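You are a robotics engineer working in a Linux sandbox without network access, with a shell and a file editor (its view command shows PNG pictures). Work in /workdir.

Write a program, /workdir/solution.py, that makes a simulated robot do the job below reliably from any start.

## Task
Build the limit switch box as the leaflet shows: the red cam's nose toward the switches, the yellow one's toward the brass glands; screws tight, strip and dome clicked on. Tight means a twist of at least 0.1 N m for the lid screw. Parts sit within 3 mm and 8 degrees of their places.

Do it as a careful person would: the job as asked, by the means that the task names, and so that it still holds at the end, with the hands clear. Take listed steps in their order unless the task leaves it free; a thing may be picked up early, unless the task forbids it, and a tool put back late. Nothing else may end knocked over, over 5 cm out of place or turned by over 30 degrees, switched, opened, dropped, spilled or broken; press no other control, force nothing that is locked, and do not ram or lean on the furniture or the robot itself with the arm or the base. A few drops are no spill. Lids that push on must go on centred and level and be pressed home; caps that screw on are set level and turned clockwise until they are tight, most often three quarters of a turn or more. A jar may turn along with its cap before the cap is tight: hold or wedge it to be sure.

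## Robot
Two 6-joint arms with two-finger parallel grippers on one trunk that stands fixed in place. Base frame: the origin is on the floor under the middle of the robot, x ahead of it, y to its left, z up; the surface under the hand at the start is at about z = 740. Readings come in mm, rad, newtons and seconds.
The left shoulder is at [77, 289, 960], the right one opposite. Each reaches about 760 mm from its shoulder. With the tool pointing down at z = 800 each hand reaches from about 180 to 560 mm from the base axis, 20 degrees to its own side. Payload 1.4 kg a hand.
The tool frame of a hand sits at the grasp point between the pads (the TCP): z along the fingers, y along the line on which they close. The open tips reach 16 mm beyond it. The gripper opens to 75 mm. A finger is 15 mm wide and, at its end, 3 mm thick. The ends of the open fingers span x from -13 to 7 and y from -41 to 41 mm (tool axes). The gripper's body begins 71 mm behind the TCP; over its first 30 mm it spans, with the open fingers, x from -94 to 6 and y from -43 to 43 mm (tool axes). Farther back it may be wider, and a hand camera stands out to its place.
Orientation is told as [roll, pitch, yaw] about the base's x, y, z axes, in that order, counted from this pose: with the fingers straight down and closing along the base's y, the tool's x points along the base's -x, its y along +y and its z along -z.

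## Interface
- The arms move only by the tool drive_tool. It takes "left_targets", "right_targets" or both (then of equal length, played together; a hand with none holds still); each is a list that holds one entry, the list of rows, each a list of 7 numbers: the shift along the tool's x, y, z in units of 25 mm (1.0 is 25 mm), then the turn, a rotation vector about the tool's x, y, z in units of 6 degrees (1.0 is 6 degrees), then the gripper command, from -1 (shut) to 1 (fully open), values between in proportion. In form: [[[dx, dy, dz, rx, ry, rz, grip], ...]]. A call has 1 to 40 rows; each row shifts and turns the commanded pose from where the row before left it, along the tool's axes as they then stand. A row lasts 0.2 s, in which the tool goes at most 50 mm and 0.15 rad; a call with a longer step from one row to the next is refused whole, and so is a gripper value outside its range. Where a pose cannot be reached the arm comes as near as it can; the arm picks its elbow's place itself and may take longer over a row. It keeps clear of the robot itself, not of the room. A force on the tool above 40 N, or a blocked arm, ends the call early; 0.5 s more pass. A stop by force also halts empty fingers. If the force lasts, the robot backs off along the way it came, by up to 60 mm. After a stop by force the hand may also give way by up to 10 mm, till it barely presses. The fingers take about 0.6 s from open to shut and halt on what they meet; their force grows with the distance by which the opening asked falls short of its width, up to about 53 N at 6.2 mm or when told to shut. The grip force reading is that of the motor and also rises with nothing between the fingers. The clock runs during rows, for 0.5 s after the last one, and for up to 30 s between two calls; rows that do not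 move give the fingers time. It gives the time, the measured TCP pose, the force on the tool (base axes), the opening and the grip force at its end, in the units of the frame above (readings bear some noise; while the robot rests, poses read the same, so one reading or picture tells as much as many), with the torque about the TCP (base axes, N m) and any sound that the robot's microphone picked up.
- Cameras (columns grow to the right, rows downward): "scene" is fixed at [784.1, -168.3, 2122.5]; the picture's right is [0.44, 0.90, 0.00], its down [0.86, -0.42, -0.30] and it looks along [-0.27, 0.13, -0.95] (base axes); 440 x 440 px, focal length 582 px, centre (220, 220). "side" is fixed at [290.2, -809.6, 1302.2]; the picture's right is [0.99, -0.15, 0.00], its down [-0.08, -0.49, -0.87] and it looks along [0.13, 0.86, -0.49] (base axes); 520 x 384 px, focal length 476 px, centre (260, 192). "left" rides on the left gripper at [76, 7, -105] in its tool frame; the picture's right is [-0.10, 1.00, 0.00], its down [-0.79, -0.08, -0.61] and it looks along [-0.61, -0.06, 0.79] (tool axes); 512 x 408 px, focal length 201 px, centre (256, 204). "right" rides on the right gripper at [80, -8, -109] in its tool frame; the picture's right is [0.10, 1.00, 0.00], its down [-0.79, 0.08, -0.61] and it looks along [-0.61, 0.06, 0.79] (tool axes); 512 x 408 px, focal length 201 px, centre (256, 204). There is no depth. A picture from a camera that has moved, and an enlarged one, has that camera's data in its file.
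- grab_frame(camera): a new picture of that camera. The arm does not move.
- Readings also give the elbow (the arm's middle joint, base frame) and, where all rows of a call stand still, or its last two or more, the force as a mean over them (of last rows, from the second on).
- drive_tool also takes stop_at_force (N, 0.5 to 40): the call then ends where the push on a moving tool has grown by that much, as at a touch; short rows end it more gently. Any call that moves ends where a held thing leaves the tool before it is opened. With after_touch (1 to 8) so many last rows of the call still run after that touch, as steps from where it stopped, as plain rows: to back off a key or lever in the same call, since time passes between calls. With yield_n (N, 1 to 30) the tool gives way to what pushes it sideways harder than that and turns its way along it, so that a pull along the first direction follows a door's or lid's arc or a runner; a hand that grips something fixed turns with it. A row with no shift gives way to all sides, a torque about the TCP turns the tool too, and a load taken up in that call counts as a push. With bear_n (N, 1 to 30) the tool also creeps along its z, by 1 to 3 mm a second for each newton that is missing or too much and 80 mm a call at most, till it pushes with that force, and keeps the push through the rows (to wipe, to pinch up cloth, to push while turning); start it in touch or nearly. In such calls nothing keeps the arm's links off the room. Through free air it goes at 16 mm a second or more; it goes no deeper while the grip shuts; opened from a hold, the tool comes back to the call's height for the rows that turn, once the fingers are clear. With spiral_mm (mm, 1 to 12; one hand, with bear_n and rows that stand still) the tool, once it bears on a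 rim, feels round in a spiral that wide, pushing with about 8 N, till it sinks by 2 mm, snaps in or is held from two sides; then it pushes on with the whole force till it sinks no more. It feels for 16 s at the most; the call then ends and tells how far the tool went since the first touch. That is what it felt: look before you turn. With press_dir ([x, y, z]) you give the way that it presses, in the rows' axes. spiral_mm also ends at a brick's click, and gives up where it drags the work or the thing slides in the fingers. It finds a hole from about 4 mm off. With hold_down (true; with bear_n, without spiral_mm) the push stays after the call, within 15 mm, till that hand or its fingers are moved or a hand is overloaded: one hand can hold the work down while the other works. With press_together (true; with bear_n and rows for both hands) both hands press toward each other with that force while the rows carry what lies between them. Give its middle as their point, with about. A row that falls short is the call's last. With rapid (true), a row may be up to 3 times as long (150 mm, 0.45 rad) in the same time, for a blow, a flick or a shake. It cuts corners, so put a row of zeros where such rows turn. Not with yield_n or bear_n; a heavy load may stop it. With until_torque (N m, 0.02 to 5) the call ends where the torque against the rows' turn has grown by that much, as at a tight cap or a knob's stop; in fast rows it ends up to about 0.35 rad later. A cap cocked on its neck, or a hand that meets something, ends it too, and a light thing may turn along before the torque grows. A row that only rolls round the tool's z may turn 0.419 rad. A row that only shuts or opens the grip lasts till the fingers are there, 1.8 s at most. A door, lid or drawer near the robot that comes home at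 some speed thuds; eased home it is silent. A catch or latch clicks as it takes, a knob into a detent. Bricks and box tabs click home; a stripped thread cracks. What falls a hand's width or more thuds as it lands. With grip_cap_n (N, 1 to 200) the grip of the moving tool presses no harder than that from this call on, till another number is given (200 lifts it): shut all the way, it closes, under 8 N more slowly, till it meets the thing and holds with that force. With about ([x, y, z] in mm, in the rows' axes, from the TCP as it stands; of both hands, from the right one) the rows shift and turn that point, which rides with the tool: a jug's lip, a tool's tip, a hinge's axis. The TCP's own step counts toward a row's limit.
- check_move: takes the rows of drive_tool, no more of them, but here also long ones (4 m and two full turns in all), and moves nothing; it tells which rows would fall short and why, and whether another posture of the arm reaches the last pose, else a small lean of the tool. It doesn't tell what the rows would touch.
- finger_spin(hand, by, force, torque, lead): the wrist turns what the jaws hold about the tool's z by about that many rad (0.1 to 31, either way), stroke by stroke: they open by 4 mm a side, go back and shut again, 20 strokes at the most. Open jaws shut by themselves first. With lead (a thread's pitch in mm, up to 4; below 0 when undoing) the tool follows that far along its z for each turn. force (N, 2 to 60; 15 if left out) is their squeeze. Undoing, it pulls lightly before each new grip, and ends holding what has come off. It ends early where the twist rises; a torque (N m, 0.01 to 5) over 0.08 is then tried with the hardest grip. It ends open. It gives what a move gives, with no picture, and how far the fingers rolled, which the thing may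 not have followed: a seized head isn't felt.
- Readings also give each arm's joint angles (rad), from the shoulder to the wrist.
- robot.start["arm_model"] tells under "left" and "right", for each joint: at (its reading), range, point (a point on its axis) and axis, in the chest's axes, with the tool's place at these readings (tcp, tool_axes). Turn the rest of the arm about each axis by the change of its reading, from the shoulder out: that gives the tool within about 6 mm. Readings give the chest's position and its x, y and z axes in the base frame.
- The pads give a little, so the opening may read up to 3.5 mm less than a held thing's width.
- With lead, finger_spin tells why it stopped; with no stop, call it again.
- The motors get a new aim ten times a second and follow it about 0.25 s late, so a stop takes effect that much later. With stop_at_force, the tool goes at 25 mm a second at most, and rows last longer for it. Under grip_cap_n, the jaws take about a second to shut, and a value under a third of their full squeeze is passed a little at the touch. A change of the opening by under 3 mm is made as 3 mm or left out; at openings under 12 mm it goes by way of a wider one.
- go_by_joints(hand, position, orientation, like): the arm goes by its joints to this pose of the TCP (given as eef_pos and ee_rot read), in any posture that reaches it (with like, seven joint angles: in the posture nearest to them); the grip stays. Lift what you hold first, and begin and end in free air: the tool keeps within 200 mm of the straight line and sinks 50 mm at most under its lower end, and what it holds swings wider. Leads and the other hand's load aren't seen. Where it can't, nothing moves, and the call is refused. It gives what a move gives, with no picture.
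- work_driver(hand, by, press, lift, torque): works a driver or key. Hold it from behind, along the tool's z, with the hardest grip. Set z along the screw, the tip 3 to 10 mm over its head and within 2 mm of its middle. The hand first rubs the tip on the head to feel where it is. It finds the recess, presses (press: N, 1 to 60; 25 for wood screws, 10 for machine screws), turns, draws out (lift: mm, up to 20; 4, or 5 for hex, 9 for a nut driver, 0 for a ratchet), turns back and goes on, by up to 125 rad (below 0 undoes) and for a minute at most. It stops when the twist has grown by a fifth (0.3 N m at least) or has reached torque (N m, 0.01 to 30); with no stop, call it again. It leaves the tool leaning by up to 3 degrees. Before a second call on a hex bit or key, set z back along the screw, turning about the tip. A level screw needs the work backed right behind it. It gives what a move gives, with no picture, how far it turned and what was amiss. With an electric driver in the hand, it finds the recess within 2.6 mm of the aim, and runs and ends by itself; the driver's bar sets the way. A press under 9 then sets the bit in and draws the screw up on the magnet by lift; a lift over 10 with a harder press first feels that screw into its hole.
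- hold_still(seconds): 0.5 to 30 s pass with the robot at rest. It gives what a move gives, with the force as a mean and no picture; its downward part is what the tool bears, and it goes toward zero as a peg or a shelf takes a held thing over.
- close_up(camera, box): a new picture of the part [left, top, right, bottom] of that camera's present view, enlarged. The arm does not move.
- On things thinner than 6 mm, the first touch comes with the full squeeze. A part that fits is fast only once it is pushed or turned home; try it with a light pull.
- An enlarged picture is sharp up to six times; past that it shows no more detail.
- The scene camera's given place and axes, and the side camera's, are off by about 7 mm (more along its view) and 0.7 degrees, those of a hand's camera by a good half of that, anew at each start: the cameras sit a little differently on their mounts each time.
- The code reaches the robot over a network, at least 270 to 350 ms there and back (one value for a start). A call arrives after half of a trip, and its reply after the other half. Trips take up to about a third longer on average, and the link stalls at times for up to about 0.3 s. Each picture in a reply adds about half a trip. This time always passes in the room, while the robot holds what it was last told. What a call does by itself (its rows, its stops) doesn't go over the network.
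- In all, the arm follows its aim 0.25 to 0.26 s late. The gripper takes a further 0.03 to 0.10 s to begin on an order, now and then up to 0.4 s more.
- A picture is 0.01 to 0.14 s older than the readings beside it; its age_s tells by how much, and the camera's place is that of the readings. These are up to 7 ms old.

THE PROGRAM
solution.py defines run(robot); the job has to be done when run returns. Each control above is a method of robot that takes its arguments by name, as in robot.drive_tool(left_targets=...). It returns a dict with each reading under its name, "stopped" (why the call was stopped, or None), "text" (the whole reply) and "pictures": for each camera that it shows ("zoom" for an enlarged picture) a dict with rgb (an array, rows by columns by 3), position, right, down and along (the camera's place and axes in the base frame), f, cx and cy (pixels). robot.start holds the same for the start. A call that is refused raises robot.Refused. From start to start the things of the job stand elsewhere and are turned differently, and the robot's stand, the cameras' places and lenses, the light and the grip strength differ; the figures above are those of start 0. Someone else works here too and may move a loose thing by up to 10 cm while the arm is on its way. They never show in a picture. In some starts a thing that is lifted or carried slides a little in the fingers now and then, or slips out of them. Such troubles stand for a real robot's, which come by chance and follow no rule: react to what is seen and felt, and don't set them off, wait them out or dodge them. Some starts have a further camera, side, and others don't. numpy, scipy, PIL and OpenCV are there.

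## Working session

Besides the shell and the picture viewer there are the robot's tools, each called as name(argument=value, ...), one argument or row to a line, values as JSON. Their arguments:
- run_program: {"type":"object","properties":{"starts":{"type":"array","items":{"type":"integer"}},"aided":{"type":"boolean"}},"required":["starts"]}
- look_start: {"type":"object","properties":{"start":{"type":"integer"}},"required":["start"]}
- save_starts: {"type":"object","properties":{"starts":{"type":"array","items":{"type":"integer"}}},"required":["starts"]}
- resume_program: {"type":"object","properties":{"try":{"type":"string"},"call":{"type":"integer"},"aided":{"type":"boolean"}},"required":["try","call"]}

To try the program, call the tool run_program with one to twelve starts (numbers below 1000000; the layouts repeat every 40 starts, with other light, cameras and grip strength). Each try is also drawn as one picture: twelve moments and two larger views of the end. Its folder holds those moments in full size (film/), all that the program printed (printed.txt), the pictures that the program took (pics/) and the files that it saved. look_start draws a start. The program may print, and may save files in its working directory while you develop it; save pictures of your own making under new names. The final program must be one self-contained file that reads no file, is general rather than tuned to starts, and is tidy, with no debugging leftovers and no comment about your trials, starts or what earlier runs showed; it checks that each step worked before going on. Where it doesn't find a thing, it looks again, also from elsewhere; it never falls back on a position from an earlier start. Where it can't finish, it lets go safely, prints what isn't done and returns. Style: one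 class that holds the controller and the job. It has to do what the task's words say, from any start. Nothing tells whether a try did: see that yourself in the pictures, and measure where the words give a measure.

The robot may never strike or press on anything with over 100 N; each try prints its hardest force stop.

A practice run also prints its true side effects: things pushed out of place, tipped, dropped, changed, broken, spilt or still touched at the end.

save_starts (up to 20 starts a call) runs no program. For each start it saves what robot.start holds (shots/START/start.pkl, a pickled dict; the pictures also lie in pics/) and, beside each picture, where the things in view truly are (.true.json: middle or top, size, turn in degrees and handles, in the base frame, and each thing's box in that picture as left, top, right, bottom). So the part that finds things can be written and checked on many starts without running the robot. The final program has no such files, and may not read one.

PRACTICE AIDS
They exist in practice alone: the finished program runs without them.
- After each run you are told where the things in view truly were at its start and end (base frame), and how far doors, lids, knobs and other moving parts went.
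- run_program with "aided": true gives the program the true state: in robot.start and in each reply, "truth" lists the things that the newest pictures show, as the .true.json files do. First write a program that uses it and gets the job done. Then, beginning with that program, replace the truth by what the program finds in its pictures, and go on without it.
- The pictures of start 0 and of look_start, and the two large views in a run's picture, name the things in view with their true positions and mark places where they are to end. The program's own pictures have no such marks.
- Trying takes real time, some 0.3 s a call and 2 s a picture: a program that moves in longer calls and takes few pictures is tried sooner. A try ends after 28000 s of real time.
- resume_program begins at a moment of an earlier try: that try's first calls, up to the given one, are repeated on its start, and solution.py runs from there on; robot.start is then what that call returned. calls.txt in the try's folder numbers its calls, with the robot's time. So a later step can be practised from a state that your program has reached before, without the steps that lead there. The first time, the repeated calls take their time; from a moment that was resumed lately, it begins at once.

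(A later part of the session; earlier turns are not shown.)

run_program(
  starts=[0,2,6,13,15,17,24,33],
  aided=true,
)

```text
start 0: the program ran to its end; ended at 210 s after 113 calls; force stops 0; side effects: none; picture: runs/011_start0/film.png
truly, at the start (base frame, mm): switch box base middle [465.0, 75.0, 796.0], turned -60.0 degrees; micro switch middle [381.0, 270.0, 756.0], turned -91.0 degrees; micro switch middle [452.0, 239.0, 753.0], turned -91.0 degrees; switch spacer middle [305.0, 108.0, 743.0], turned -127.0 degrees; red cam middle [470.0, 456.0, 748.0], turned -20.0 degrees; yellow cam middle [269.0, 285.0, 748.0], turned 118.0 degrees; switch box lid middle [611.0, -318.0, 774.0], turned -12.0 degrees; beacon drum middle [311.0, -150.0, 752.0], turned 87.0 degrees; terminal strip middle [274.0, 26.0, 748.0], turned 62.0 degrees; lid screw middle [660.0, -191.0, 744.0], turned 12.0 degrees; lid screw middle [426.0, -67.0, 744.0], turned 70.0 degrees; clear dome middle [442.0, -130.0, 760.0], turned 103.0 degrees; electric cross screwdriver middle [556.0, 261.0, 899.0], turned -87.0 degrees; way bar (green end pushed in: it drives in; red: o middle [551.0, 261.0, 848.0], slid to 5.0 (shut -5.0, open 5.0); leaflet middle [746.0, 78.0, 873.0], turned -82.0 degrees
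truly, at the end (base frame, mm): switch box base middle [465.0, 75.0, 796.0], turned -60.0 degrees; micro switch middle [381.0, 270.0, 756.0], turned -91.0 degrees; micro switch middle [452.0, 239.0, 753.0], turned -91.0 degrees; switch spacer middle [305.0, 108.0, 743.0], turned -127.0 degrees; red cam middle [470.0, 456.0, 748.0], turned -20.0 degrees; yellow cam middle [269.0, 285.0, 748.0], turned 118.0 degrees; switch box lid middle [611.0, -318.0, 774.0], turned -12.0 degrees; beacon drum middle [311.0, -150.0, 752.0], turned 87.0 degrees; terminal strip middle [274.0, 26.0, 748.0], turned 62.0 degrees; lid screw middle [660.0, -191.0, 744.0], turned 12.0 degrees; lid screw middle [426.0, -67.0, 744.0], turned 70.0 degrees; clear dome middle [442.0, -130.0, 760.0], turned 103.0 degrees; small gland box middle [858.0, -477.0, 830.0], turned -85.0 degrees; small gland box middle [858.0, -473.0, 770.0], turned -90.0 degrees
truly, parts that move: way bar (green end pushed in: it drives in; red: o slides from -5 (shut) to 5 (open) mm: 5 at the start, 5 to 5 on the way, 5 at the end; electric cross screwdriver shaft turns from 0 (shut) to 360 (open) degrees: 0 at the start, 0 to 0 on the way, 0 at the end

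start 2: the program ran to its end; ended at 222 s after 113 calls; force stops 0; side effects: none; picture: runs/011_start2/film.png
truly, at the start (base frame, mm): switch box base middle [431.0, 76.0, 796.0], turned -80.0 degrees; micro switch middle [282.0, 413.0, 759.0], turned -88.0 degrees; micro switch middle [293.0, 305.0, 759.0], turned -73.0 degrees; switch spacer middle [365.0, 419.0, 751.0], turned 77.0 degrees; red cam middle [237.0, 199.0, 748.0], turned 53.0 degrees; yellow cam middle [405.0, 200.0, 748.0], turned 139.0 degrees; switch box lid middle [449.0, -308.0, 773.0], turned -122.0 degrees; beacon drum middle [600.0, -185.0, 752.0], turned 13.0 degrees; terminal strip middle [362.0, 352.0, 756.0], turned -95.0 degrees; lid screw middle [513.0, 149.0, 744.0], turned -154.0 degrees; lid screw middle [295.0, -105.0, 744.0], turned -66.0 degrees; clear dome middle [304.0, 39.0, 755.0], turned -61.0 degrees; electric cross screwdriver middle [482.0, 359.0, 899.0], turned -83.0 degrees; way bar (green end pushed in: it drives in; red: o middle [477.0, 359.0, 848.0], slid to 5.0 (shut -5.0, open 5.0); electric cross screwdriver shaft middle [482.0, 359.0, 795.0], turned to 0.0 degrees (shut 0.0, open 360.0); leaflet middle [696.0, 135.0, 873.0], turned -75.0 degrees
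truly, at the end (base frame, mm): switch box base middle [431.0, 76.0, 796.0], turned -80.0 degrees; micro switch middle [282.0, 413.0, 759.0], turned -88.0 degrees; micro switch middle [293.0, 305.0, 759.0], turned -73.0 degrees; switch spacer middle [365.0, 419.0, 751.0], turned 77.0 degrees; red cam middle [237.0, 199.0, 748.0], turned 53.0 degrees; yellow cam middle [405.0, 200.0, 748.0], turned 139.0 degrees; switch box lid middle [449.0, -308.0, 773.0], turned -122.0 degrees; beacon drum middle [600.0, -185.0, 752.0], turned 13.0 degrees; terminal strip middle [362.0, 352.0, 756.0], turned -95.0 degrees; lid screw middle [513.0, 149.0, 744.0], turned -154.0 degrees; lid screw middle [295.0, -105.0, 744.0], turned -66.0 degrees; clear dome middle [304.0, 39.0, 755.0], turned -61.0 degrees; rack piston middle [532.0, -916.0, 795.0], turned -83.0 degrees; electric cross screwdriver middle [482.0, 359.0, 899.0], turned -83.0 degrees; parts bin middle [843.0, -706.0, 782.0], turned -83.0 degrees; way bar (green end pushed in: it drives in; red: o middle [477.0, 359.0, 848.0], slid to 5.0 (shut -5.0, open 5.0)
truly, parts that move: way bar (green end pushed in: it drives in; red: o slides from -5 (shut) to 5 (open) mm: 5 at the start, 5 to 5 on the way, 5 at the end; electric cross screwdriver shaft turns from 0 (shut) to 360 (open) degrees: 0 at the start, 0 to 0 on the way, 0 at the end

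start 6: the program ran to its end; ended at 102 s after 51 calls; force stops 0; side effects: none; picture: runs/011_start6/film.png
truly, at the start (base frame, mm): switch box base middle [409.0, -113.0, 796.0], turned 91.0 degrees; micro switch middle [374.0, 236.0, 753.0], turned -55.0 degrees; micro switch middle [414.0, 174.0, 753.0], turned -71.0 degrees; switch spacer middle [548.0, 69.0, 743.0], turned -30.0 degrees; red cam middle [384.0, 89.0, 753.0], turned 65.0 degrees; yellow cam middle [236.0, 154.0, 748.0], turned 120.0 degrees; switch box lid middle [561.0, -371.0, 775.0], turned -42.0 degrees; beacon drum middle [255.0, -397.0, 752.0], turned -3.0 degrees; terminal strip middle [531.0, -2.0, 748.0], turned -135.0 degrees; lid screw middle [267.0, 13.0, 744.0], turned 122.0 degrees; lid screw middle [262.0, -325.0, 744.0], turned -96.0 degrees; clear dome middle [517.0, -229.0, 763.0], turned 129.0 degrees; electric cross screwdriver middle [515.0, 205.0, 899.0], turned -87.0 degrees; way bar (green end pushed in: it drives in; red: o middle [511.0, 205.0, 848.0], slid to 5.0 (shut -5.0, open 5.0); electric cross screwdriver shaft middle [516.0, 205.0, 795.0], turned to 0.0 degrees (shut 0.0, open 360.0)
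truly, at the end (base frame, mm): switch box base middle [409.0, -113.0, 796.0], turned 91.0 degrees; micro switch middle [374.0, 236.0, 753.0], turned -55.0 degrees; micro switch middle [414.0, 174.0, 753.0], turned -71.0 degrees; switch spacer middle [548.0, 69.0, 743.0], turned -30.0 degrees; red cam middle [384.0, 89.0, 753.0], turned 65.0 degrees; yellow cam middle [236.0, 154.0, 748.0], turned 120.0 degrees; switch box lid middle [561.0, -371.0, 775.0], turned -42.0 degrees; beacon drum middle [255.0, -397.0, 752.0], turned -3.0 degrees; terminal strip middle [531.0, -2.0, 748.0], turned -135.0 degrees; lid screw middle [267.0, 13.0, 744.0], turned 122.0 degrees; lid screw middle [262.0, -325.0, 744.0], turned -96.0 degrees; clear dome middle [517.0, -229.0, 763.0], turned 129.0 degrees; leaflet middle [701.0, 31.0, 873.0], turned -90.0 degrees
truly, parts that move: way bar (green end pushed in: it drives in; red: o slides from -5 (shut) to 5 (open) mm: 5 at the start, 5 to 5 on the way, 5 at the end; electric cross screwdriver shaft turns from 0 (shut) to 360 (open) degrees: 0 at the start, 0 to 0 on the way, 0 at the end
FAILED

start 13: the program ran to its end; ended at 211 s after 113 calls; force stops 0; side effects: none; picture: runs/011_start13/film.png
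truly, at the start (base frame, mm): switch box base middle [429.0, -95.0, 796.0], turned -142.0 degrees; micro switch middle [446.0, 247.0, 753.0], turned -101.0 degrees; micro switch middle [411.0, 176.0, 753.0], turned -83.0 degrees; switch spacer middle [281.0, 33.0, 743.0], turned -76.0 degrees; red cam middle [415.0, 81.0, 748.0], turned -108.0 degrees; yellow cam middle [502.0, 51.0, 748.0], turned -62.0 degrees; switch box lid middle [504.0, -332.0, 777.0], turned -106.0 degrees; beacon drum middle [360.0, -281.0, 760.0], turned 42.0 degrees; terminal strip middle [498.0, 198.0, 756.0], turned -146.0 degrees; lid screw middle [331.0, 96.0, 744.0], turned -173.0 degrees; lid screw middle [458.0, 58.0, 744.0], turned -152.0 degrees; clear dome middle [267.0, -221.0, 755.0], turned -134.0 degrees; electric cross screwdriver middle [580.0, 207.0, 899.0], turned -97.0 degrees; way bar (green end pushed in: it drives in; red: o middle [576.0, 208.0, 848.0], slid to 5.0 (shut -5.0, open 5.0); electric cross screwdriver shaft middle [581.0, 207.0, 795.0], turned to 0.0 degrees (shut 0.0, open 360.0); leaflet middle [740.0, -135.0, 873.0], turned -92.0 degrees
truly, at the end (base frame, mm): switch box base middle [429.0, -95.0, 796.0], turned -142.0 degrees; micro switch middle [446.0, 247.0, 753.0], turned -101.0 degrees; micro switch middle [411.0, 176.0, 753.0], turned -83.0 degrees; switch spacer middle [281.0, 33.0, 743.0], turned -76.0 degrees; red cam middle [415.0, 81.0, 748.0], turned -108.0 degrees; yellow cam middle [502.0, 51.0, 748.0], turned -62.0 degrees; switch box lid middle [504.0, -332.0, 777.0], turned -106.0 degrees; beacon drum middle [360.0, -281.0, 760.0], turned 42.0 degrees; terminal strip middle [498.0, 198.0, 756.0], turned -146.0 degrees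; lid screw middle [331.0, 96.0, 744.0], turned -173.0 degrees; lid screw middle [458.0, 58.0, 744.0], turned -152.0 degrees; clear dome middle [267.0, -221.0, 755.0], turned -134.0 degrees; small gland box middle [753.0, -572.0, 830.0], turned -95.0 degrees; small gland box middle [754.0, -568.0, 770.0], turned -100.0 degrees; parts bin middle [688.0, -913.0, 782.0], turned -97.0 degrees
truly, parts that move: way bar (green end pushed in: it drives in; red: o slides from -5 (shut) to 5 (open) mm: 5 at the start, 5 to 5 on the way, 5 at the end; electric cross screwdriver shaft turns from 0 (shut) to 360 (open) degrees: 0 at the start, 0 to 0 on the way, 0 at the end

start 15: the program ran to its end; ended at 98 s after 51 calls; force stops 0; side effects: none; picture: runs/011_start15/film.png
truly, at the start (base frame, mm): switch box base middle [369.0, 227.0, 796.0], turned 174.0 degrees; micro switch middle [438.0, 353.0, 753.0], turned -100.0 degrees; micro switch middle [398.0, 405.0, 753.0], turned -71.0 degrees; switch spacer middle [567.0, 78.0, 743.0], turned 128.0 degrees; red cam middle [440.0, 572.0, 748.0], turned 141.0 degrees; yellow cam middle [402.0, 130.0, 748.0], turned -46.0 degrees; switch box lid middle [324.0, -43.0, 769.0], turned -103.0 degrees; beacon drum middle [498.0, 100.0, 752.0], turned 167.0 degrees; terminal strip middle [506.0, 473.0, 747.0], turned 9.0 degrees; lid screw middle [542.0, 171.0, 744.0], turned 130.0 degrees; lid screw middle [394.0, -179.0, 749.0], turned -163.0 degrees; clear dome middle [410.0, -304.0, 755.0], turned 167.0 degrees; electric cross screwdriver middle [560.0, 390.0, 899.0], turned -86.0 degrees; way bar (green end pushed in: it drives in; red: o middle [555.0, 389.0, 848.0], slid to 5.0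 (shut -5.0, open 5.0); electric cross screwdriver shaft middle [561.0, 390.0, 795.0], turned to 0.0 degrees (shut 0.0, open 360.0)
truly, at the end (base frame, mm): switch box base middle [369.0, 227.0, 796.0], turned 174.0 degrees; micro switch middle [438.0, 353.0, 753.0], turned -100.0 degrees; micro switch middle [398.0, 405.0, 753.0], turned -71.0 degrees; switch spacer middle [567.0, 78.0, 743.0], turned 128.0 degrees; red cam middle [440.0, 572.0, 748.0], turned 141.0 degrees; yellow cam middle [402.0, 130.0, 748.0], turned -46.0 degrees; switch box lid middle [324.0, -43.0, 769.0], turned -103.0 degrees; beacon drum middle [498.0, 100.0, 752.0], turned 167.0 degrees; terminal strip middle [506.0, 473.0, 747.0], turned 9.0 degrees; lid screw middle [542.0, 171.0, 744.0], turned 130.0 degrees; lid screw middle [394.0, -179.0, 749.0], turned -163.0 degrees; clear dome middle [410.0, -304.0, 755.0], turned 167.0 degrees; electric cross screwdriver middle [560.0, 390.0, 899.0], turned -86.0 degrees; way bar (green end pushed in: it drives in; red: o middle [555.0, 389.0, 848.0], slid to 5.0 (shut -5.0, open 5.0)
truly, parts that move: way bar (green end pushed in: it drives in; red: o slides from -5 (shut) to 5 (open) mm: 5 at the start, 5 to 5 on the way, 5 at the end; electric cross screwdriver shaft turns from 0 (shut) to 360 (open) degrees: 0 at the start, 0 to 0 on the way, 0 at the end
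FAILED

start 17: the program ran to its end; ended at 210 s after 114 calls; force stops 0; side effects: none; picture: runs/011_start17/film.png
truly, at the start (base frame, mm): switch box base middle [361.0, -59.0, 796.0], turned -90.0 degrees; micro switch middle [361.0, 192.0, 756.0], turned -90.0 degrees; micro switch middle [382.0, 122.0, 753.0], turned -77.0 degrees; switch spacer middle [268.0, 19.0, 743.0], turned -84.0 degrees; red cam middle [240.0, 257.0, 748.0], turned 65.0 degrees; yellow cam middle [490.0, 276.0, 750.0], turned 104.0 degrees; switch box lid middle [466.0, -313.0, 777.0], turned -22.0 degrees; beacon drum middle [524.0, -143.0, 752.0], turned -148.0 degrees; terminal strip middle [412.0, -192.0, 748.0], turned -120.0 degrees; lid screw middle [438.0, -12.0, 744.0], turned 139.0 degrees; lid screw middle [479.0, -201.0, 744.0], turned 94.0 degrees; clear dome middle [246.0, -365.0, 755.0], turned 134.0 degrees; electric cross screwdriver middle [535.0, 163.0, 899.0], turned -91.0 degrees; way bar (green end pushed in: it drives in; red: o middle [531.0, 163.0, 848.0], slid to 5.0 (shut -5.0, open 5.0); electric cross screwdriver shaft middle [536.0, 163.0, 795.0], turned to 0.0 degrees (shut 0.0, open 360.0); leaflet middle [727.0, -102.0, 873.0], turned -102.0 degrees
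truly, at the end (base frame, mm): switch box base middle [361.0, -59.0, 796.0], turned -90.0 degrees; micro switch middle [361.0, 192.0, 756.0], turned -90.0 degrees; micro switch middle [382.0, 122.0, 753.0], turned -77.0 degrees; switch spacer middle [268.0, 19.0, 743.0], turned -84.0 degrees; red cam middle [240.0, 257.0, 748.0], turned 65.0 degrees; yellow cam middle [490.0, 276.0, 750.0], turned 104.0 degrees; switch box lid middle [466.0, -313.0, 777.0], turned -22.0 degrees; beacon drum middle [524.0, -143.0, 752.0], turned -148.0 degrees; terminal strip middle [412.0, -192.0, 748.0], turned -120.0 degrees; lid screw middle [438.0, -12.0, 744.0], turned 139.0 degrees; clear dome middle [246.0, -365.0, 755.0], turned 134.0 degrees; small gland box middle [779.0, -596.0, 830.0], turned -89.0 degrees; small gland box middle [779.0, -592.0, 770.0], turned -94.0 degrees; parts bin middle [745.0, -942.0, 782.0], turned -91.0 degrees
truly, parts that move: way bar (green end pushed in: it drives in; red: o slides from -5 (shut) to 5 (open) mm: 5 at the start, 5 to 5 on the way, 5 at the end; electric cross screwdriver shaft turns from 0 (shut) to 360 (open) degrees: 0 at the start, 0 to 0 on the way, 0 at the end

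start 24: the program ran to its end; ended at 225 s after 113 calls; force stops 0; side effects: none; picture: runs/011_start24/film.png
truly, at the start (base frame, mm): switch box base middle [455.0, 4.0, 796.0], turned 86.0 degrees; micro switch middle [269.0, 209.0, 759.0], turned -99.0 degrees; micro switch middle [326.0, 205.0, 753.0], turned -109.0 degrees; switch spacer middle [328.0, -112.0, 743.0], turned 146.0 degrees; red cam middle [177.0, 299.0, 748.0], turned -86.0 degrees; yellow cam middle [253.0, 66.0, 748.0], turned 175.0 degrees; switch box lid middle [433.0, -313.0, 777.0], turned -49.0 degrees; beacon drum middle [283.0, -283.0, 756.0], turned 19.0 degrees; terminal strip middle [176.0, -20.0, 748.0], turned -141.0 degrees; lid screw middle [514.0, -459.0, 744.0], turned -97.0 degrees; lid screw middle [262.0, -374.0, 744.0], turned 91.0 degrees; clear dome middle [290.0, -202.0, 759.0], turned -71.0 degrees; electric cross screwdriver middle [464.0, 209.0, 899.0], turned -85.0 degrees; way bar (green end pushed in: it drives in; red: o middle [459.0, 209.0, 848.0], slid to 5.0 (shut -5.0, open 5.0); electric cross screwdriver shaft middle [465.0, 209.0, 795.0], turned to 0.0 degrees (shut 0.0, open 360.0); leaflet middle [685.0, 18.0, 873.0], turned -82.0 degrees
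truly, at the end (base frame, mm): switch box base middle [455.0, 4.0, 796.0], turned 86.0 degrees; micro switch middle [269.0, 209.0, 759.0], turned -99.0 degrees; micro switch middle [326.0, 205.0, 753.0], turned -109.0 degrees; switch spacer middle [328.0, -112.0, 743.0], turned 146.0 degrees; red cam middle [177.0, 299.0, 748.0], turned -86.0 degrees; yellow cam middle [253.0, 66.0, 748.0], turned 175.0 degrees; switch box lid middle [433.0, -313.0, 777.0], turned -49.0 degrees; beacon drum middle [283.0, -283.0, 756.0], turned 19.0 degrees; terminal strip middle [176.0, -20.0, 748.0], turned -141.0 degrees; lid screw middle [514.0, -459.0, 744.0], turned -97.0 degrees; lid screw middle [262.0, -374.0, 744.0], turned 91.0 degrees; clear dome middle [290.0, -202.0, 759.0], turned -71.0 degrees; small gland box middle [785.0, -521.0, 830.0], turned -83.0 degrees; small gland box middle [784.0, -517.0, 770.0], turned -88.0 degrees; parts bin middle [787.0, -868.0, 782.0], turned -85.0 degrees
truly, parts that move: way bar (green end pushed in: it drives in; red: o slides from -5 (shut) to 5 (open) mm: 5 at the start, 5 to 5 on the way, 5 at the end; electric cross screwdriver shaft turns from 0 (shut) to 360 (open) degrees: 0 at the start, 0 to 0 on the way, 0 at the end

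start 33: the program ran to its end; ended at 118 s after 52 calls; force stops 0; side effects: none; picture: runs/011_start33/film.png
truly, at the start (base frame, mm): switch box base middle [565.0, -85.0, 796.0], turned -29.0 degrees; micro switch middle [440.0, 218.0, 753.0], turned -97.0 degrees; micro switch middle [395.0, 178.0, 759.0], turned -86.0 degrees; switch spacer middle [302.0, 286.0, 743.0], turned 167.0 degrees; red cam middle [393.0, 114.0, 756.0], turned -86.0 degrees; yellow cam middle [322.0, 369.0, 748.0], turned 127.0 degrees; switch box lid middle [605.0, -306.0, 777.0], turned -73.0 degrees; beacon drum middle [375.0, -141.0, 752.0], turned -126.0 degrees; terminal strip middle [299.0, 44.0, 748.0], turned -63.0 degrees; lid screw middle [446.0, -77.0, 744.0], turned -89.0 degrees; lid screw middle [513.0, -412.0, 744.0], turned 147.0 degrees; clear dome middle [474.0, -253.0, 763.0], turned 135.0 degrees; electric cross screwdriver middle [580.0, 232.0, 899.0], turned -83.0 degrees; way bar (green end pushed in: it drives in; red: o middle [575.0, 232.0, 848.0], slid to 5.0 (shut -5.0, open 5.0); electric cross screwdriver shaft middle [581.0, 232.0, 795.0], turned to 0.0 degrees (shut 0.0, open 360.0)
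truly, at the end (base frame, mm): switch box base middle [565.0, -85.0, 796.0], turned -29.0 degrees; micro switch middle [440.0, 218.0, 753.0], turned -97.0 degrees; micro switch middle [395.0, 178.0, 759.0], turned -86.0 degrees; switch spacer middle [302.0, 286.0, 743.0], turned 167.0 degrees; red cam middle [393.0, 114.0, 756.0], turned -86.0 degrees; yellow cam middle [322.0, 369.0, 748.0], turned 127.0 degrees; switch box lid middle [605.0, -306.0, 777.0], turned -73.0 degrees; beacon drum middle [375.0, -141.0, 752.0], turned -126.0 degrees; terminal strip middle [299.0, 44.0, 748.0], turned -63.0 degrees; lid screw middle [446.0, -77.0, 744.0], turned -89.0 degrees; lid screw middle [513.0, -412.0, 744.0], turned 147.0 degrees; clear dome middle [474.0, -253.0, 763.0], turned 135.0 degrees
truly, parts that move: way bar (green end pushed in: it drives in; red: o slides from -5 (shut) to 5 (open) mm: 5 at the start, 5 to 5 on the way, 5 at the end; electric cross screwdriver shaft turns from 0 (shut) to 360 (open) degrees: 0 at the start, 0 to 0 on the way, 0 at the end
FAILED
```

```bash
cd /workdir; cat runs/011_start0/log.txt | cut -c1-200; for s in 2 13 17 24; do grep -E "fingers|lead|no vant|STATE end|drive_tool" runs/011_start$s/log.txt | cut -c1-200; grep misses runs/011_start$s/log.txt | tail -1; done; tail -4 runs/011_start6/log.txt
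```

```text
   [1] drive_tool {} None left joints allow a turn about the tool's z of: [2.094, -2.094]
   [2] drive_tool {} None right joints allow a turn about the tool's z of: [2.094, -2.094]
   [3] drive_tool {} None left joints allow a turn about the tool's z of: [1.571, -2.618]
   [5] drive_tool {} None left joints allow a turn about the tool's z of: [2.269, -2.094]
   [7] drive_tool {} None left joints allow a turn about the tool's z of: [2.793, -1.396]
[8 16s cpu2] fingers left 0.37 [-1.5   3.55 -0.78  0.7   0.62  0.54]
   [9] drive_tool {} None left joints allow a turn about the tool's z of: [2.094, -2.094]
   [10] drive_tool {} None right joints allow a turn about the tool's z of: [2.618, -1.571]
   [12] drive_tool {} None right joints allow a turn about the tool's z of: [1.92, -2.269]
   [14] drive_tool {} None right joints allow a turn about the tool's z of: [1.396, -2.793]
[15 28s cpu2] fingers right 0.51 [ 3.87  1.18 -7.5  -0.15  0.09  0.39]
   [16] drive_tool {} None right joints allow a turn about the tool's z of: [0.698, -3.491]
   [18] drive_tool {} None right joints allow a turn about the tool's z of: [0.349, -0.524]
   [20] drive_tool {} None right joints allow a turn about the tool's z of: [0.524, -3.665]
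[22 39s cpu3] sight right 0.64 0.53 [ 5.72 -1.32 -0.59  0.02  0.02 -0.06]
[22 39s cpu3] misses [0.   0.   0.   0.03 0.02 0.  ] [0.   0.   0.   0.03 0.02 0.  ]
   [23] drive_tool {} None right joints allow a turn about the tool's z of: [2.618, -1.396]
[25 46s cpu5] sight right 0.68 0.55 [-5.03  0.42 -6.4  -0.01  0.01  0.01]
[25 46s cpu5] misses [0.24 0.89 0.69 0.24 0.51 0.89] [0.24 0.9  0.76 0.24 0.59 0.9 ]
   [26] drive_tool {} None right joints allow a turn about the tool's z of: [3.84, -0.349]
[28 52s cpu5] sight right 0.65 0.54 [-3.48  3.29 -0.43  0.01  0.01  0.  ]
[28 52s cpu5] misses [0.44 1.47 0.08 0.98 0.72 0.77] [0.69 2.42 0.18 1.88 0.91 1.3 ]
   [29] drive_tool {} None right joints allow a turn about the tool's z of: [3.665, -0.524]
[31 56s cpu7] sight right 0.64 0.52 [-0.97  2.95  2.91  0.01  0.    0.  ]
[31 56s cpu7] misses [0.15 1.46 0.78 0.98 0.55 0.67] [0.21 3.78 1.91 2.12 0.99 1.59]
   [32] drive_tool {} None right joints allow a turn about the tool's z of: [2.094, -2.094]
   [33] drive_tool {} None left joints allow a turn about the tool's z of: [1.92, -2.443]
[35 68s cpu8] sight left 0.65 0.55 [  3.76  -3.89 -16.81  -0.     0.04   0.  ]
[35 68s cpu8] misses [0.13 1.18 0.63 0.8  0.46 0.54] [0.23 3.78 1.94 2.08 1.01 1.58]
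   [36] drive_tool {} None left joints allow a turn about the tool's z of: [1.92, -2.443]
[38 72s cpu8] sight left 0.64 0.53 [ 2.47 -1.91  0.92 -0.03  0.    0.01]
[38 72s cpu9] misses [0.43 1.21 0.57 1.24 0.78 0.91] [0.96 3.8  1.97 3.26 2.23 1.62]
   [39] drive_tool {} None left joints allow a turn about the tool's z of: [0.873, -3.491]
[41 76s cpu9] sight left 0.64 0.55 [ 2.95 -8.43  2.53 -0.02 -0.    0.02]
[41 76s cpu9] misses [0.79 1.41 0.69 1.05 0.86 1.4 ] [3.   3.85 2.04 2.49 2.7  3.42]
   [42] drive_tool {} None left joints allow a turn about the tool's z of: [0.349, -4.014]
[44 79s cpu10] sight left 0.68 0.54 [-3.8   2.59 -3.06  0.01 -0.01  0.01]
[44 79s cpu10] misses [0.77 1.42 0.69 0.95 1.08 1.32] [2.39 4.15 2.06 2.25 3.43 3.57]
   [45] drive_tool {} None left joints allow a turn about the tool's z of: [1.047, -3.316]
   [47] drive_tool {} None left joints allow a turn about the tool's z of: [1.222, -2.967]
   [49] drive_tool {} None left joints allow a turn about the tool's z of: [2.094, -2.094]
   [50] drive_tool {} None right joints allow a turn about the tool's z of: [2.269, -1.92]
   [52] drive_tool {} None right joints allow a turn about the tool's z of: [0.873, -3.142]
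[54 100s cpu11] sight right 0.65 0.53 [-4.79  2.77 -1.97 -0.01  0.    0.01]
[54 100s cpu11] misses [1.09 1.42 0.67 0.86 1.3  1.2 ] [2.42 4.13 1.74 2.01 3.47 3.46]
   [55] drive_tool {} None right joints allow a turn about the tool's z of: [2.967, -1.222]
[57 110s cpu12] sight right 0.65 0.54 [0.44 1.15 3.17 0.   0.01 0.  ]
[57 110s cpu12] misses [1.12 1.22 0.78 0.82 1.4  1.11] [2.44 4.16 1.74 1.8  3.53 3.29]
   [58] drive_tool {} None right joints allow a turn about the tool's z of: [4.014, -0.175]
[60 116s cpu12] sight right 0.72 0.61 [ 0.04  2.18  1.49  0.02  0.   -0.  ]
[60 116s cpu13] misses [1.07 1.16 0.89 1.01 1.26 1.08] [2.57 4.42 2.15 3.05 3.57 3.27]
   [61] drive_tool {} None right joints allow a turn about the tool's z of: [2.094, -2.094]
   [62] drive_tool {} None left joints allow a turn about the tool's z of: [1.745, -2.269]
[64 131s cpu13] sight left 0.7 0.57 [-1.49 -0.42 -0.65 -0.01  0.01 -0.01]
[64 131s cpu13] misses [1.04 1.09 0.82 1.25 1.18 1.2 ] [2.6  4.42 2.16 3.03 3.18 3.72]
   [65] drive_tool {} None left joints allow a turn about the tool's z of: [4.014, -0.175]
[67 139s cpu14] sight left 0.65 0.52 [ 3.22 15.43 -0.64 -0.02 -0.01 -0.01]
[67 139s cpu14] misses [1.26 2.24 0.79 1.42 1.19 1.2 ] [ 2.52 15.98  2.19  3.61  3.11  3.84]
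   [68] drive_tool {} None left joints allow a turn about the tool's z of: [4.014, 0.0]
[70 142s cpu14] sight left 0.66 0.54 [-5.93 15.28  0.59 -0.03  0.   -0.01]
[70 142s cpu15] misses [1.58 3.27 0.8  1.76 1.13 1.19] [ 4.35 15.78  2.19  5.96  2.91  4.1 ]
[70 142s cpu15] lead 1.67 truth gap [ 8.92 -6.81 -2.88  0.    0.   -0.01]
[70 142s cpu15] STATE cal
   [71] drive_tool {} None left joints allow a turn about the tool's z of: [3.316, -0.873]
   [73] drive_tool {} None left joints allow a turn about the tool's z of: [3.491, -0.698]
   [75] drive_tool {} None left joints allow a turn about the tool's z of: [0.349, -0.524]
   [77] drive_tool {} None left joints allow a turn about the tool's z of: [0.349, -0.524]
   [79] drive_tool {} None left joints allow a turn about the tool's z of: [3.84, -0.349]
   [81] drive_tool {} None left joints allow a turn about the tool's z of: [2.793, -1.396]
   [83] drive_tool {} None left joints allow a turn about the tool's z of: [3.316, -1.047]
   [85] drive_tool {} None left joints allow a turn about the tool's z of: [3.316, -0.873]
   [87] drive_tool {} None left joints allow a turn about the tool's z of: [3.316, -0.873]
   [89] drive_tool {} None left joints allow a turn about the tool's z of: [3.491, -0.698]
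   [91] drive_tool {} None left joints allow a turn about the tool's z of: [3.84, -0.349]
   [93] drive_tool {} None left joints allow a turn about the tool's z of: [2.967, -1.222]
   [95] drive_tool {} None left joints allow a turn about the tool's z of: [2.094, -2.094]
   [96] drive_tool {} None right joints allow a turn about the tool's z of: [1.222, -2.967]
   [98] drive_tool {} None right joints allow a turn about the tool's z of: [0.873, -3.316]
   [100] drive_tool {} None right joints allow a turn about the tool's z of: [0.524, -3.491]
   [102] drive_tool {} None right joints allow a turn about the tool's z of: [0.698, -0.349]
   [104] drive_tool {} None right joints allow a turn about the tool's z of: [0.175, -3.84]
   [106] drive_tool {} None right joints allow a turn about the tool's z of: [1.047, -3.142]
   [108] drive_tool {} None right joints allow a turn about the tool's z of: [0.873, -3.316]
   [110] drive_tool {} None right joints allow a turn about the tool's z of: [0.524, -1.047]
   [112] drive_tool {} None right joints allow a turn about the tool's z of: [0.349, -1.047]
[113 209s cpu17] STATE end
   [1] drive_tool {} None left joints allow a turn about the tool's z of: [2.094, -2.094]
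   [2] drive_tool {} None right joints allow a turn about the tool's z of: [2.094, -2.094]
   [3] drive_tool {} None left joints allow a turn about the tool's z of: [1.571, -2.618]
   [5] drive_tool {} None left joints allow a turn about the tool's z of: [2.269, -1.92]
   [7] drive_tool {} None left joints allow a turn about the tool's z of: [2.793, -1.396]
[8 17s cpu1] fingers left 0.57 [-4.66 -0.1   0.64  0.2   0.07 -0.1 ]
   [9] drive_tool {} None left joints allow a turn about the tool's z of: [2.094, -2.094]
   [10] drive_tool {} None right joints allow a turn about the tool's z of: [2.618, -1.571]
   [12] drive_tool {} None right joints allow a turn about the tool's z of: [2.094, -2.269]
   [14] drive_tool {} None right joints allow a turn about the tool's z of: [1.396, -2.793]
[15 30s cpu2] fingers right 0.57 [ 0.47  1.9   0.81 -0.09 -0.32  0.02]
   [16] drive_tool {} None right joints allow a turn about the tool's z of: [0.698, -3.491]
   [18] drive_tool {} None right joints allow a turn about the tool's z of: [0.524, -0.175]
   [20] drive_tool {} None right joints allow a turn about the tool's z of: [0.524, -3.665]
   [23] drive_tool {} None right joints allow a turn about the tool's z of: [1.047, -0.349]
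   [26] drive_tool {} None right joints allow a turn about the tool's z of: [3.84, -0.349]
   [29] drive_tool {} None right joints allow a turn about the tool's z of: [3.316, -0.873]
   [32] drive_tool {} None right joints allow a turn about the tool's z of: [2.094, -2.094]
   [33] drive_tool {} None left joints allow a turn about the tool's z of: [2.793, -1.571]
   [36] drive_tool {} None left joints allow a turn about the tool's z of: [2.094, -2.094]
   [39] drive_tool {} None left joints allow a turn about the tool's z of: [1.745, -2.443]
   [42] drive_tool {} None left joints allow a turn about the tool's z of: [0.0, -4.189]
   [45] drive_tool {} None left joints allow a turn about the tool's z of: [1.222, -2.967]
   [47] drive_tool {} None left joints allow a turn about the tool's z of: [1.047, -3.142]
   [49] drive_tool {} None left joints allow a turn about the tool's z of: [2.094, -2.094]
   [50] drive_tool {} None right joints allow a turn about the tool's z of: [1.92, -2.269]
   [52] drive_tool {} None right joints allow a turn about the tool's z of: [1.571, -2.618]
   [55] drive_tool {} None right joints allow a turn about the tool's z of: [2.793, -1.222]
   [58] drive_tool {} None right joints allow a turn about the tool's z of: [0.349, 0.0]
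   [61] drive_tool {} None right joints allow a turn about the tool's z of: [2.094, -2.094]
   [62] drive_tool {} None left joints allow a turn about the tool's z of: [1.92, -2.269]
   [65] drive_tool {} None left joints allow a turn about the tool's z of: [3.84, -0.349]
   [68] drive_tool {} None left joints allow a turn about the tool's z of: [1.047, -3.142]
[70 149s cpu12] lead 1.63 truth gap [ 9.57  3.19 -1.28  0.    0.    0.01]
   [71] drive_tool {} None left joints allow a turn about the tool's z of: [0.524, -3.665]
   [73] drive_tool {} None left joints allow a turn about the tool's z of: [0.524, -3.665]
   [75] drive_tool {} None left joints allow a turn about the tool's z of: [0.349, -0.349]
   [77] drive_tool {} None left joints allow a turn about the tool's z of: [0.873, -0.698]
   [79] drive_tool {} None left joints allow a turn about the tool's z of: [3.491, -0.698]
   [81] drive_tool {} None left joints allow a turn about the tool's z of: [3.142, -1.047]
   [83] drive_tool {} None left joints allow a turn about the tool's z of: [3.316, -1.047]
   [85] drive_tool {} None left joints allow a turn about the tool's z of: [3.665, -0.524]
   [87] drive_tool {} None left joints allow a turn about the tool's z of: [0.175, -0.349]
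   [89] drive_tool {} None left joints allow a turn about the tool's z of: [0.349, -0.524]
   [91] drive_tool {} None left joints allow a turn about the tool's z of: [3.491, -0.698]
   [93] drive_tool {} None left joints allow a turn about the tool's z of: [3.316, -0.873]
   [95] drive_tool {} None left joints allow a turn about the tool's z of: [2.094, -2.094]
   [96] drive_tool {} None right joints allow a turn about the tool's z of: [1.396, -2.793]
   [98] drive_tool {} None right joints allow a turn about the tool's z of: [1.222, -2.967]
   [100] drive_tool {} None right joints allow a turn about the tool's z of: [1.047, -3.142]
   [102] drive_tool {} None right joints allow a turn about the tool's z of: [0.698, -3.491]
   [104] drive_tool {} None right joints allow a turn about the tool's z of: [1.047, -2.967]
   [106] drive_tool {} None right joints allow a turn about the tool's z of: [1.396, -2.793]
   [108] drive_tool {} None right joints allow a turn about the tool's z of: [1.571, -2.618]
   [110] drive_tool {} None right joints allow a turn about the tool's z of: [0.873, -0.349]
   [112] drive_tool {} None right joints allow a turn about the tool's z of: [0.698, -3.316]
[113 221s cpu14] STATE end
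[70 149s cpu12] misses [0.75 0.61 1.14 0.89 1.34 0.81] [2.58 1.49 2.75 2.19 3.25 1.98]
   [1] drive_tool {} None left joints allow a turn about the tool's z of: [2.094, -2.094]
   [2] drive_tool {} None right joints allow a turn about the tool's z of: [2.094, -2.094]
   [3] drive_tool {} None left joints allow a turn about the tool's z of: [1.571, -2.618]
   [5] drive_tool {} None left joints allow a turn about the tool's z of: [2.269, -2.094]
   [7] drive_tool {} None left joints allow a turn about the tool's z of: [2.793, -1.396]
[8 15s cpu1] fingers left 0.61 [ 1.27 -2.48  6.41  0.01  0.11 -0.68]
   [9] drive_tool {} None left joints allow a turn about the tool's z of: [2.094, -2.094]
   [10] drive_tool {} None right joints allow a turn about the tool's z of: [2.618, -1.571]
   [12] drive_tool {} None right joints allow a turn about the tool's z of: [2.094, -2.269]
   [14] drive_tool {} None right joints allow a turn about the tool's z of: [1.396, -2.793]
[15 28s cpu2] fingers right 0.52 [ 1.65  0.43  2.08  0.21 -0.15 -0.02]
   [16] drive_tool {} None right joints allow a turn about the tool's z of: [0.698, -3.491]
   [18] drive_tool {} None right joints allow a turn about the tool's z of: [0.175, -0.524]
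   [20] drive_tool {} None right joints allow a turn about the tool's z of: [0.349, -4.014]
   [23] drive_tool {} None right joints allow a turn about the tool's z of: [1.222, -3.142]
   [26] drive_tool {} None right joints allow a turn about the tool's z of: [3.491, -0.873]
   [29] drive_tool {} None right joints allow a turn about the tool's z of: [3.142, -1.222]
   [32] drive_tool {} None right joints allow a turn about the tool's z of: [2.094, -2.094]
   [33] drive_tool {} None left joints allow a turn about the tool's z of: [1.92, -2.269]
   [36] drive_tool {} None left joints allow a turn about the tool's z of: [1.92, -2.269]
   [39] drive_tool {} None left joints allow a turn about the tool's z of: [0.873, -3.316]
   [42] drive_tool {} None left joints allow a turn about the tool's z of: [0.524, -3.665]
   [45] drive_tool {} None left joints allow a turn about the tool's z of: [1.222, -2.967]
   [47] drive_tool {} None left joints allow a turn about the tool's z of: [1.047, -3.142]
   [49] drive_tool {} None left joints allow a turn about the tool's z of: [2.094, -2.094]
   [50] drive_tool {} None right joints allow a turn about the tool's z of: [1.92, -2.269]
   [52] drive_tool {} None right joints allow a turn about the tool's z of: [1.92, -2.269]
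   [55] drive_tool {} None right joints allow a turn about the tool's z of: [1.396, -2.618]
   [58] drive_tool {} None right joints allow a turn about the tool's z of: [0.175, -4.014]
   [61] drive_tool {} None right joints allow a turn about the tool's z of: [2.094, -2.094]
   [62] drive_tool {} None left joints allow a turn about the tool's z of: [3.665, -0.524]
   [65] drive_tool {} None left joints allow a turn about the tool's z of: [3.142, -0.873]
   [68] drive_tool {} None left joints allow a turn about the tool's z of: [0.0, -0.873]
[70 138s cpu11] lead 1.65 truth gap [ 1.29 -6.01  0.34  0.    0.   -0.02]
   [71] drive_tool {} None left joints allow a turn about the tool's z of: [0.524, -3.665]
   [73] drive_tool {} None left joints allow a turn about the tool's z of: [0.524, -3.665]
   [75] drive_tool {} None left joints allow a turn about the tool's z of: [0.349, -3.84]
   [77] drive_tool {} None left joints allow a turn about the tool's z of: [0.524, -3.665]
   [79] drive_tool {} None left joints allow a turn about the tool's z of: [0.524, -3.491]
   [81] drive_tool {} None left joints allow a turn about the tool's z of: [0.524, -3.84]
   [83] drive_tool {} None left joints allow a turn about the tool's z of: [0.698, -3.491]
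   [85] drive_tool {} None left joints allow a turn about the tool's z of: [0.698, -3.491]
   [87] drive_tool {} None left joints allow a turn about the tool's z of: [0.873, -0.524]
   [89] drive_tool {} None left joints allow a turn about the tool's z of: [0.349, -1.047]
   [91] drive_tool {} None left joints allow a turn about the tool's z of: [0.524, -3.665]
   [93] drive_tool {} None left joints allow a turn about the tool's z of: [0.349, -3.84]
   [95] drive_tool {} None left joints allow a turn about the tool's z of: [2.094, -2.094]
   [96] drive_tool {} None right joints allow a turn about the tool's z of: [1.396, -2.793]
   [98] drive_tool {} None right joints allow a turn about the tool's z of: [1.222, -2.967]
   [100] drive_tool {} None right joints allow a turn about the tool's z of: [1.047, -3.142]
   [102] drive_tool {} None right joints allow a turn about the tool's z of: [0.698, -3.491]
   [104] drive_tool {} None right joints allow a turn about the tool's z of: [1.047, -2.967]
   [106] drive_tool {} None right joints allow a turn about the tool's z of: [1.396, -2.793]
   [108] drive_tool {} None right joints allow a turn about the tool's z of: [1.571, -2.618]
   [110] drive_tool {} None right joints allow a turn about the tool's z of: [0.873, -0.349]
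   [112] drive_tool {} None right joints allow a turn about the tool's z of: [0.698, -3.316]
[113 210s cpu13] STATE end
[70 138s cpu11] misses [0.56 0.74 0.62 0.88 0.76 0.48] [1.83 1.59 1.63 2.   2.95 1.14]
   [1] drive_tool {} None left joints allow a turn about the tool's z of: [2.094, -2.094]
   [2] drive_tool {} None right joints allow a turn about the tool's z of: [2.094, -2.094]
   [3] drive_tool {} None left joints allow a turn about the tool's z of: [1.571, -2.618]
   [5] drive_tool {} None left joints allow a turn about the tool's z of: [2.269, -2.094]
   [7] drive_tool {} None left joints allow a turn about the tool's z of: [2.793, -1.396]
[8 16s cpu1] fingers left 0.56 [ 2.52 -2.47 -5.18 -0.14  0.15 -0.06]
   [9] drive_tool {} None left joints allow a turn about the tool's z of: [2.094, -2.094]
   [10] drive_tool {} None right joints allow a turn about the tool's z of: [2.618, -1.571]
   [12] drive_tool {} None right joints allow a turn about the tool's z of: [2.094, -2.269]
   [14] drive_tool {} None right joints allow a turn about the tool's z of: [1.396, -2.793]
[15 28s cpu2] fingers right 0.58 [ 2.94  1.04 -0.86  0.06 -0.19  0.42]
   [16] drive_tool {} None right joints allow a turn about the tool's z of: [0.698, -3.491]
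   [18] drive_tool {} None right joints allow a turn about the tool's z of: [0.349, -0.524]
   [20] drive_tool {} None right joints allow a turn about the tool's z of: [0.349, -4.014]
   [23] drive_tool {} None right joints allow a turn about the tool's z of: [1.396, -2.967]
   [26] drive_tool {} None right joints allow a turn about the tool's z of: [4.014, -0.349]
   [27] drive_tool {} None right joints allow a turn about the tool's z of: [4.014, -0.349]
   [30] drive_tool {} None right joints allow a turn about the tool's z of: [3.84, -0.349]
   [33] drive_tool {} None right joints allow a turn about the tool's z of: [2.094, -2.094]
   [34] drive_tool {} None left joints allow a turn about the tool's z of: [2.793, -1.396]
   [37] drive_tool {} None left joints allow a turn about the tool's z of: [3.142, -1.047]
   [40] drive_tool {} None left joints allow a turn about the tool's z of: [3.491, -0.698]
   [43] drive_tool {} None left joints allow a turn about the tool's z of: [3.665, -0.524]
   [46] drive_tool {} None left joints allow a turn about the tool's z of: [3.316, -0.873]
   [48] drive_tool {} None left joints allow a turn about the tool's z of: [2.967, -1.222]
   [50] drive_tool {} None left joints allow a turn about the tool's z of: [2.094, -2.094]
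   [51] drive_tool {} None right joints allow a turn about the tool's z of: [1.92, -2.269]
   [53] drive_tool {} None right joints allow a turn about the tool's z of: [1.745, -2.443]
   [56] drive_tool {} None right joints allow a turn about the tool's z of: [2.269, -1.92]
   [59] drive_tool {} None right joints allow a turn about the tool's z of: [2.793, -1.047]
   [62] drive_tool {} None right joints allow a turn about the tool's z of: [2.094, -2.094]
   [63] drive_tool {} None left joints allow a turn about the tool's z of: [0.349, -3.84]
   [66] drive_tool {} None left joints allow a turn about the tool's z of: [0.349, -3.84]
   [69] drive_tool {} None left joints allow a turn about the tool's z of: [1.222, -2.967]
[71 139s cpu12] lead 1.67 truth gap [16.56 -2.08 -2.97  0.    0.   -0.01]
   [72] drive_tool {} None left joints allow a turn about the tool's z of: [0.698, -3.665]
   [74] drive_tool {} None left joints allow a turn about the tool's z of: [0.524, -3.665]
   [76] drive_tool {} None left joints allow a turn about the tool's z of: [0.349, -3.84]
   [78] drive_tool {} None left joints allow a turn about the tool's z of: [0.524, -3.665]
   [80] drive_tool {} None left joints allow a turn about the tool's z of: [1.047, -3.142]
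   [82] drive_tool {} None left joints allow a turn about the tool's z of: [1.571, -2.793]
   [84] drive_tool {} None left joints allow a turn about the tool's z of: [2.618, -1.571]
   [86] drive_tool {} None left joints allow a turn about the tool's z of: [2.269, -1.92]
   [88] drive_tool {} None left joints allow a turn about the tool's z of: [0.349, -0.175]
   [90] drive_tool {} None left joints allow a turn about the tool's z of: [0.524, -0.698]
   [92] drive_tool {} None left joints allow a turn about the tool's z of: [3.491, -0.524]
   [94] drive_tool {} None left joints allow a turn about the tool's z of: [3.316, -0.873]
   [96] drive_tool {} None left joints allow a turn about the tool's z of: [2.094, -2.094]
   [97] drive_tool {} None right joints allow a turn about the tool's z of: [1.396, -2.793]
   [99] drive_tool {} None right joints allow a turn about the tool's z of: [1.222, -2.967]
   [101] drive_tool {} None right joints allow a turn about the tool's z of: [1.047, -3.142]
   [103] drive_tool {} None right joints allow a turn about the tool's z of: [0.698, -0.873]
   [105] drive_tool {} None right joints allow a turn about the tool's z of: [1.047, -2.967]
   [107] drive_tool {} None right joints allow a turn about the tool's z of: [1.047, -3.316]
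   [109] drive_tool {} None right joints allow a turn about the tool's z of: [0.873, -3.316]
   [111] drive_tool {} None right joints allow a turn about the tool's z of: [0.524, -3.665]
   [113] drive_tool {} None right joints allow a turn about the tool's z of: [0.698, -3.316]
[114 209s cpu14] STATE end
[71 139s cpu12] misses [0.88 1.   0.82 1.   0.78 0.54] [3.64 2.06 1.59 2.51 1.46 1.11]
   [1] drive_tool {} None left joints allow a turn about the tool's z of: [2.094, -2.094]
   [2] drive_tool {} None right joints allow a turn about the tool's z of: [2.094, -2.094]
   [3] drive_tool {} None left joints allow a turn about the tool's z of: [1.571, -2.618]
   [5] drive_tool {} None left joints allow a turn about the tool's z of: [2.269, -2.094]
   [7] drive_tool {} None left joints allow a turn about the tool's z of: [2.793, -1.396]
[8 16s cpu1] fingers left 0.54 [ 3.05 -0.49 -2.97  0.23 -0.08 -0.07]
   [9] drive_tool {} None left joints allow a turn about the tool's z of: [2.094, -2.094]
   [10] drive_tool {} None right joints allow a turn about the tool's z of: [2.618, -1.571]
   [12] drive_tool {} None right joints allow a turn about the tool's z of: [2.094, -2.269]
   [14] drive_tool {} None right joints allow a turn about the tool's z of: [1.396, -2.793]
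[15 28s cpu2] fingers right 0.53 [-3.62 -1.49  2.64  0.39  0.2   0.2 ]
   [16] drive_tool {} None right joints allow a turn about the tool's z of: [0.698, -3.491]
   [18] drive_tool {} None right joints allow a turn about the tool's z of: [0.175, -0.524]
   [20] drive_tool {} None right joints allow a turn about the tool's z of: [1.571, -2.618]
   [23] drive_tool {} None right joints allow a turn about the tool's z of: [0.873, -3.316]
   [26] drive_tool {} None right joints allow a turn about the tool's z of: [0.524, -3.665]
   [29] drive_tool {} None right joints allow a turn about the tool's z of: [3.142, -1.047]
   [32] drive_tool {} None right joints allow a turn about the tool's z of: [2.094, -2.094]
   [33] drive_tool {} None left joints allow a turn about the tool's z of: [3.316, -0.873]
   [36] drive_tool {} None left joints allow a turn about the tool's z of: [3.491, -0.698]
   [39] drive_tool {} None left joints allow a turn about the tool's z of: [1.047, -3.142]
   [42] drive_tool {} None left joints allow a turn about the tool's z of: [0.0, -4.189]
   [45] drive_tool {} None left joints allow a turn about the tool's z of: [1.222, -2.967]
   [47] drive_tool {} None left joints allow a turn about the tool's z of: [1.047, -2.967]
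   [49] drive_tool {} None left joints allow a turn about the tool's z of: [2.094, -2.094]
   [50] drive_tool {} None right joints allow a turn about the tool's z of: [1.745, -2.443]
   [52] drive_tool {} None right joints allow a turn about the tool's z of: [1.222, -0.175]
   [55] drive_tool {} None right joints allow a turn about the tool's z of: [3.665, -0.524]
   [58] drive_tool {} None right joints allow a turn about the tool's z of: [1.047, -3.142]
   [61] drive_tool {} None right joints allow a turn about the tool's z of: [2.094, -2.094]
   [62] drive_tool {} None left joints allow a turn about the tool's z of: [1.571, -2.618]
   [65] drive_tool {} None left joints allow a turn about the tool's z of: [3.665, -0.524]
   [68] drive_tool {} None left joints allow a turn about the tool's z of: [1.047, -2.967]
[70 151s cpu13] lead 1.73 truth gap [ 5.56 -7.98 -2.76  0.    0.   -0.01]
   [71] drive_tool {} None left joints allow a turn about the tool's z of: [1.047, -3.142]
   [73] drive_tool {} None left joints allow a turn about the tool's z of: [0.524, -3.665]
   [75] drive_tool {} None left joints allow a turn about the tool's z of: [0.349, -3.84]
   [77] drive_tool {} None left joints allow a turn about the tool's z of: [1.222, -2.967]
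   [79] drive_tool {} None left joints allow a turn about the tool's z of: [0.524, -3.665]
   [81] drive_tool {} None left joints allow a turn about the tool's z of: [0.524, -3.84]
   [83] drive_tool {} None left joints allow a turn about the tool's z of: [0.698, -3.491]
   [85] drive_tool {} None left joints allow a turn about the tool's z of: [0.698, -3.491]
   [87] drive_tool {} None left joints allow a turn about the tool's z of: [0.873, -0.698]
   [89] drive_tool {} None left joints allow a turn about the tool's z of: [0.349, -1.047]
   [91] drive_tool {} None left joints allow a turn about the tool's z of: [0.175, -0.175]
   [93] drive_tool {} None left joints allow a turn about the tool's z of: [0.349, -3.84]
   [95] drive_tool {} None left joints allow a turn about the tool's z of: [2.094, -2.094]
   [96] drive_tool {} None right joints allow a turn about the tool's z of: [1.396, -2.967]
   [98] drive_tool {} None right joints allow a turn about the tool's z of: [1.047, -2.967]
   [100] drive_tool {} None right joints allow a turn about the tool's z of: [0.873, -1.396]
   [102] drive_tool {} None right joints allow a turn about the tool's z of: [0.698, -0.698]
   [104] drive_tool {} None right joints allow a turn about the tool's z of: [1.047, -3.142]
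   [106] drive_tool {} None right joints allow a turn about the tool's z of: [1.396, -2.793]
   [108] drive_tool {} None right joints allow a turn about the tool's z of: [1.571, -2.793]
   [110] drive_tool {} None right joints allow a turn about the tool's z of: [0.873, -0.175]
   [112] drive_tool {} None right joints allow a turn about the tool's z of: [0.698, -3.491]
[113 224s cpu15] STATE end
[70 151s cpu13] misses [0.61 1.26 0.81 0.88 0.98 0.41] [2.21 3.18 2.34 2.34 2.68 1.35]
    t = th[k][0]; a.things[k] = dict(kind=k, X=pose(rot_z(t['yaw']), [*t['centre'][:2], TABLE]))
        ~~^^^
KeyError: 'leaflet'
```

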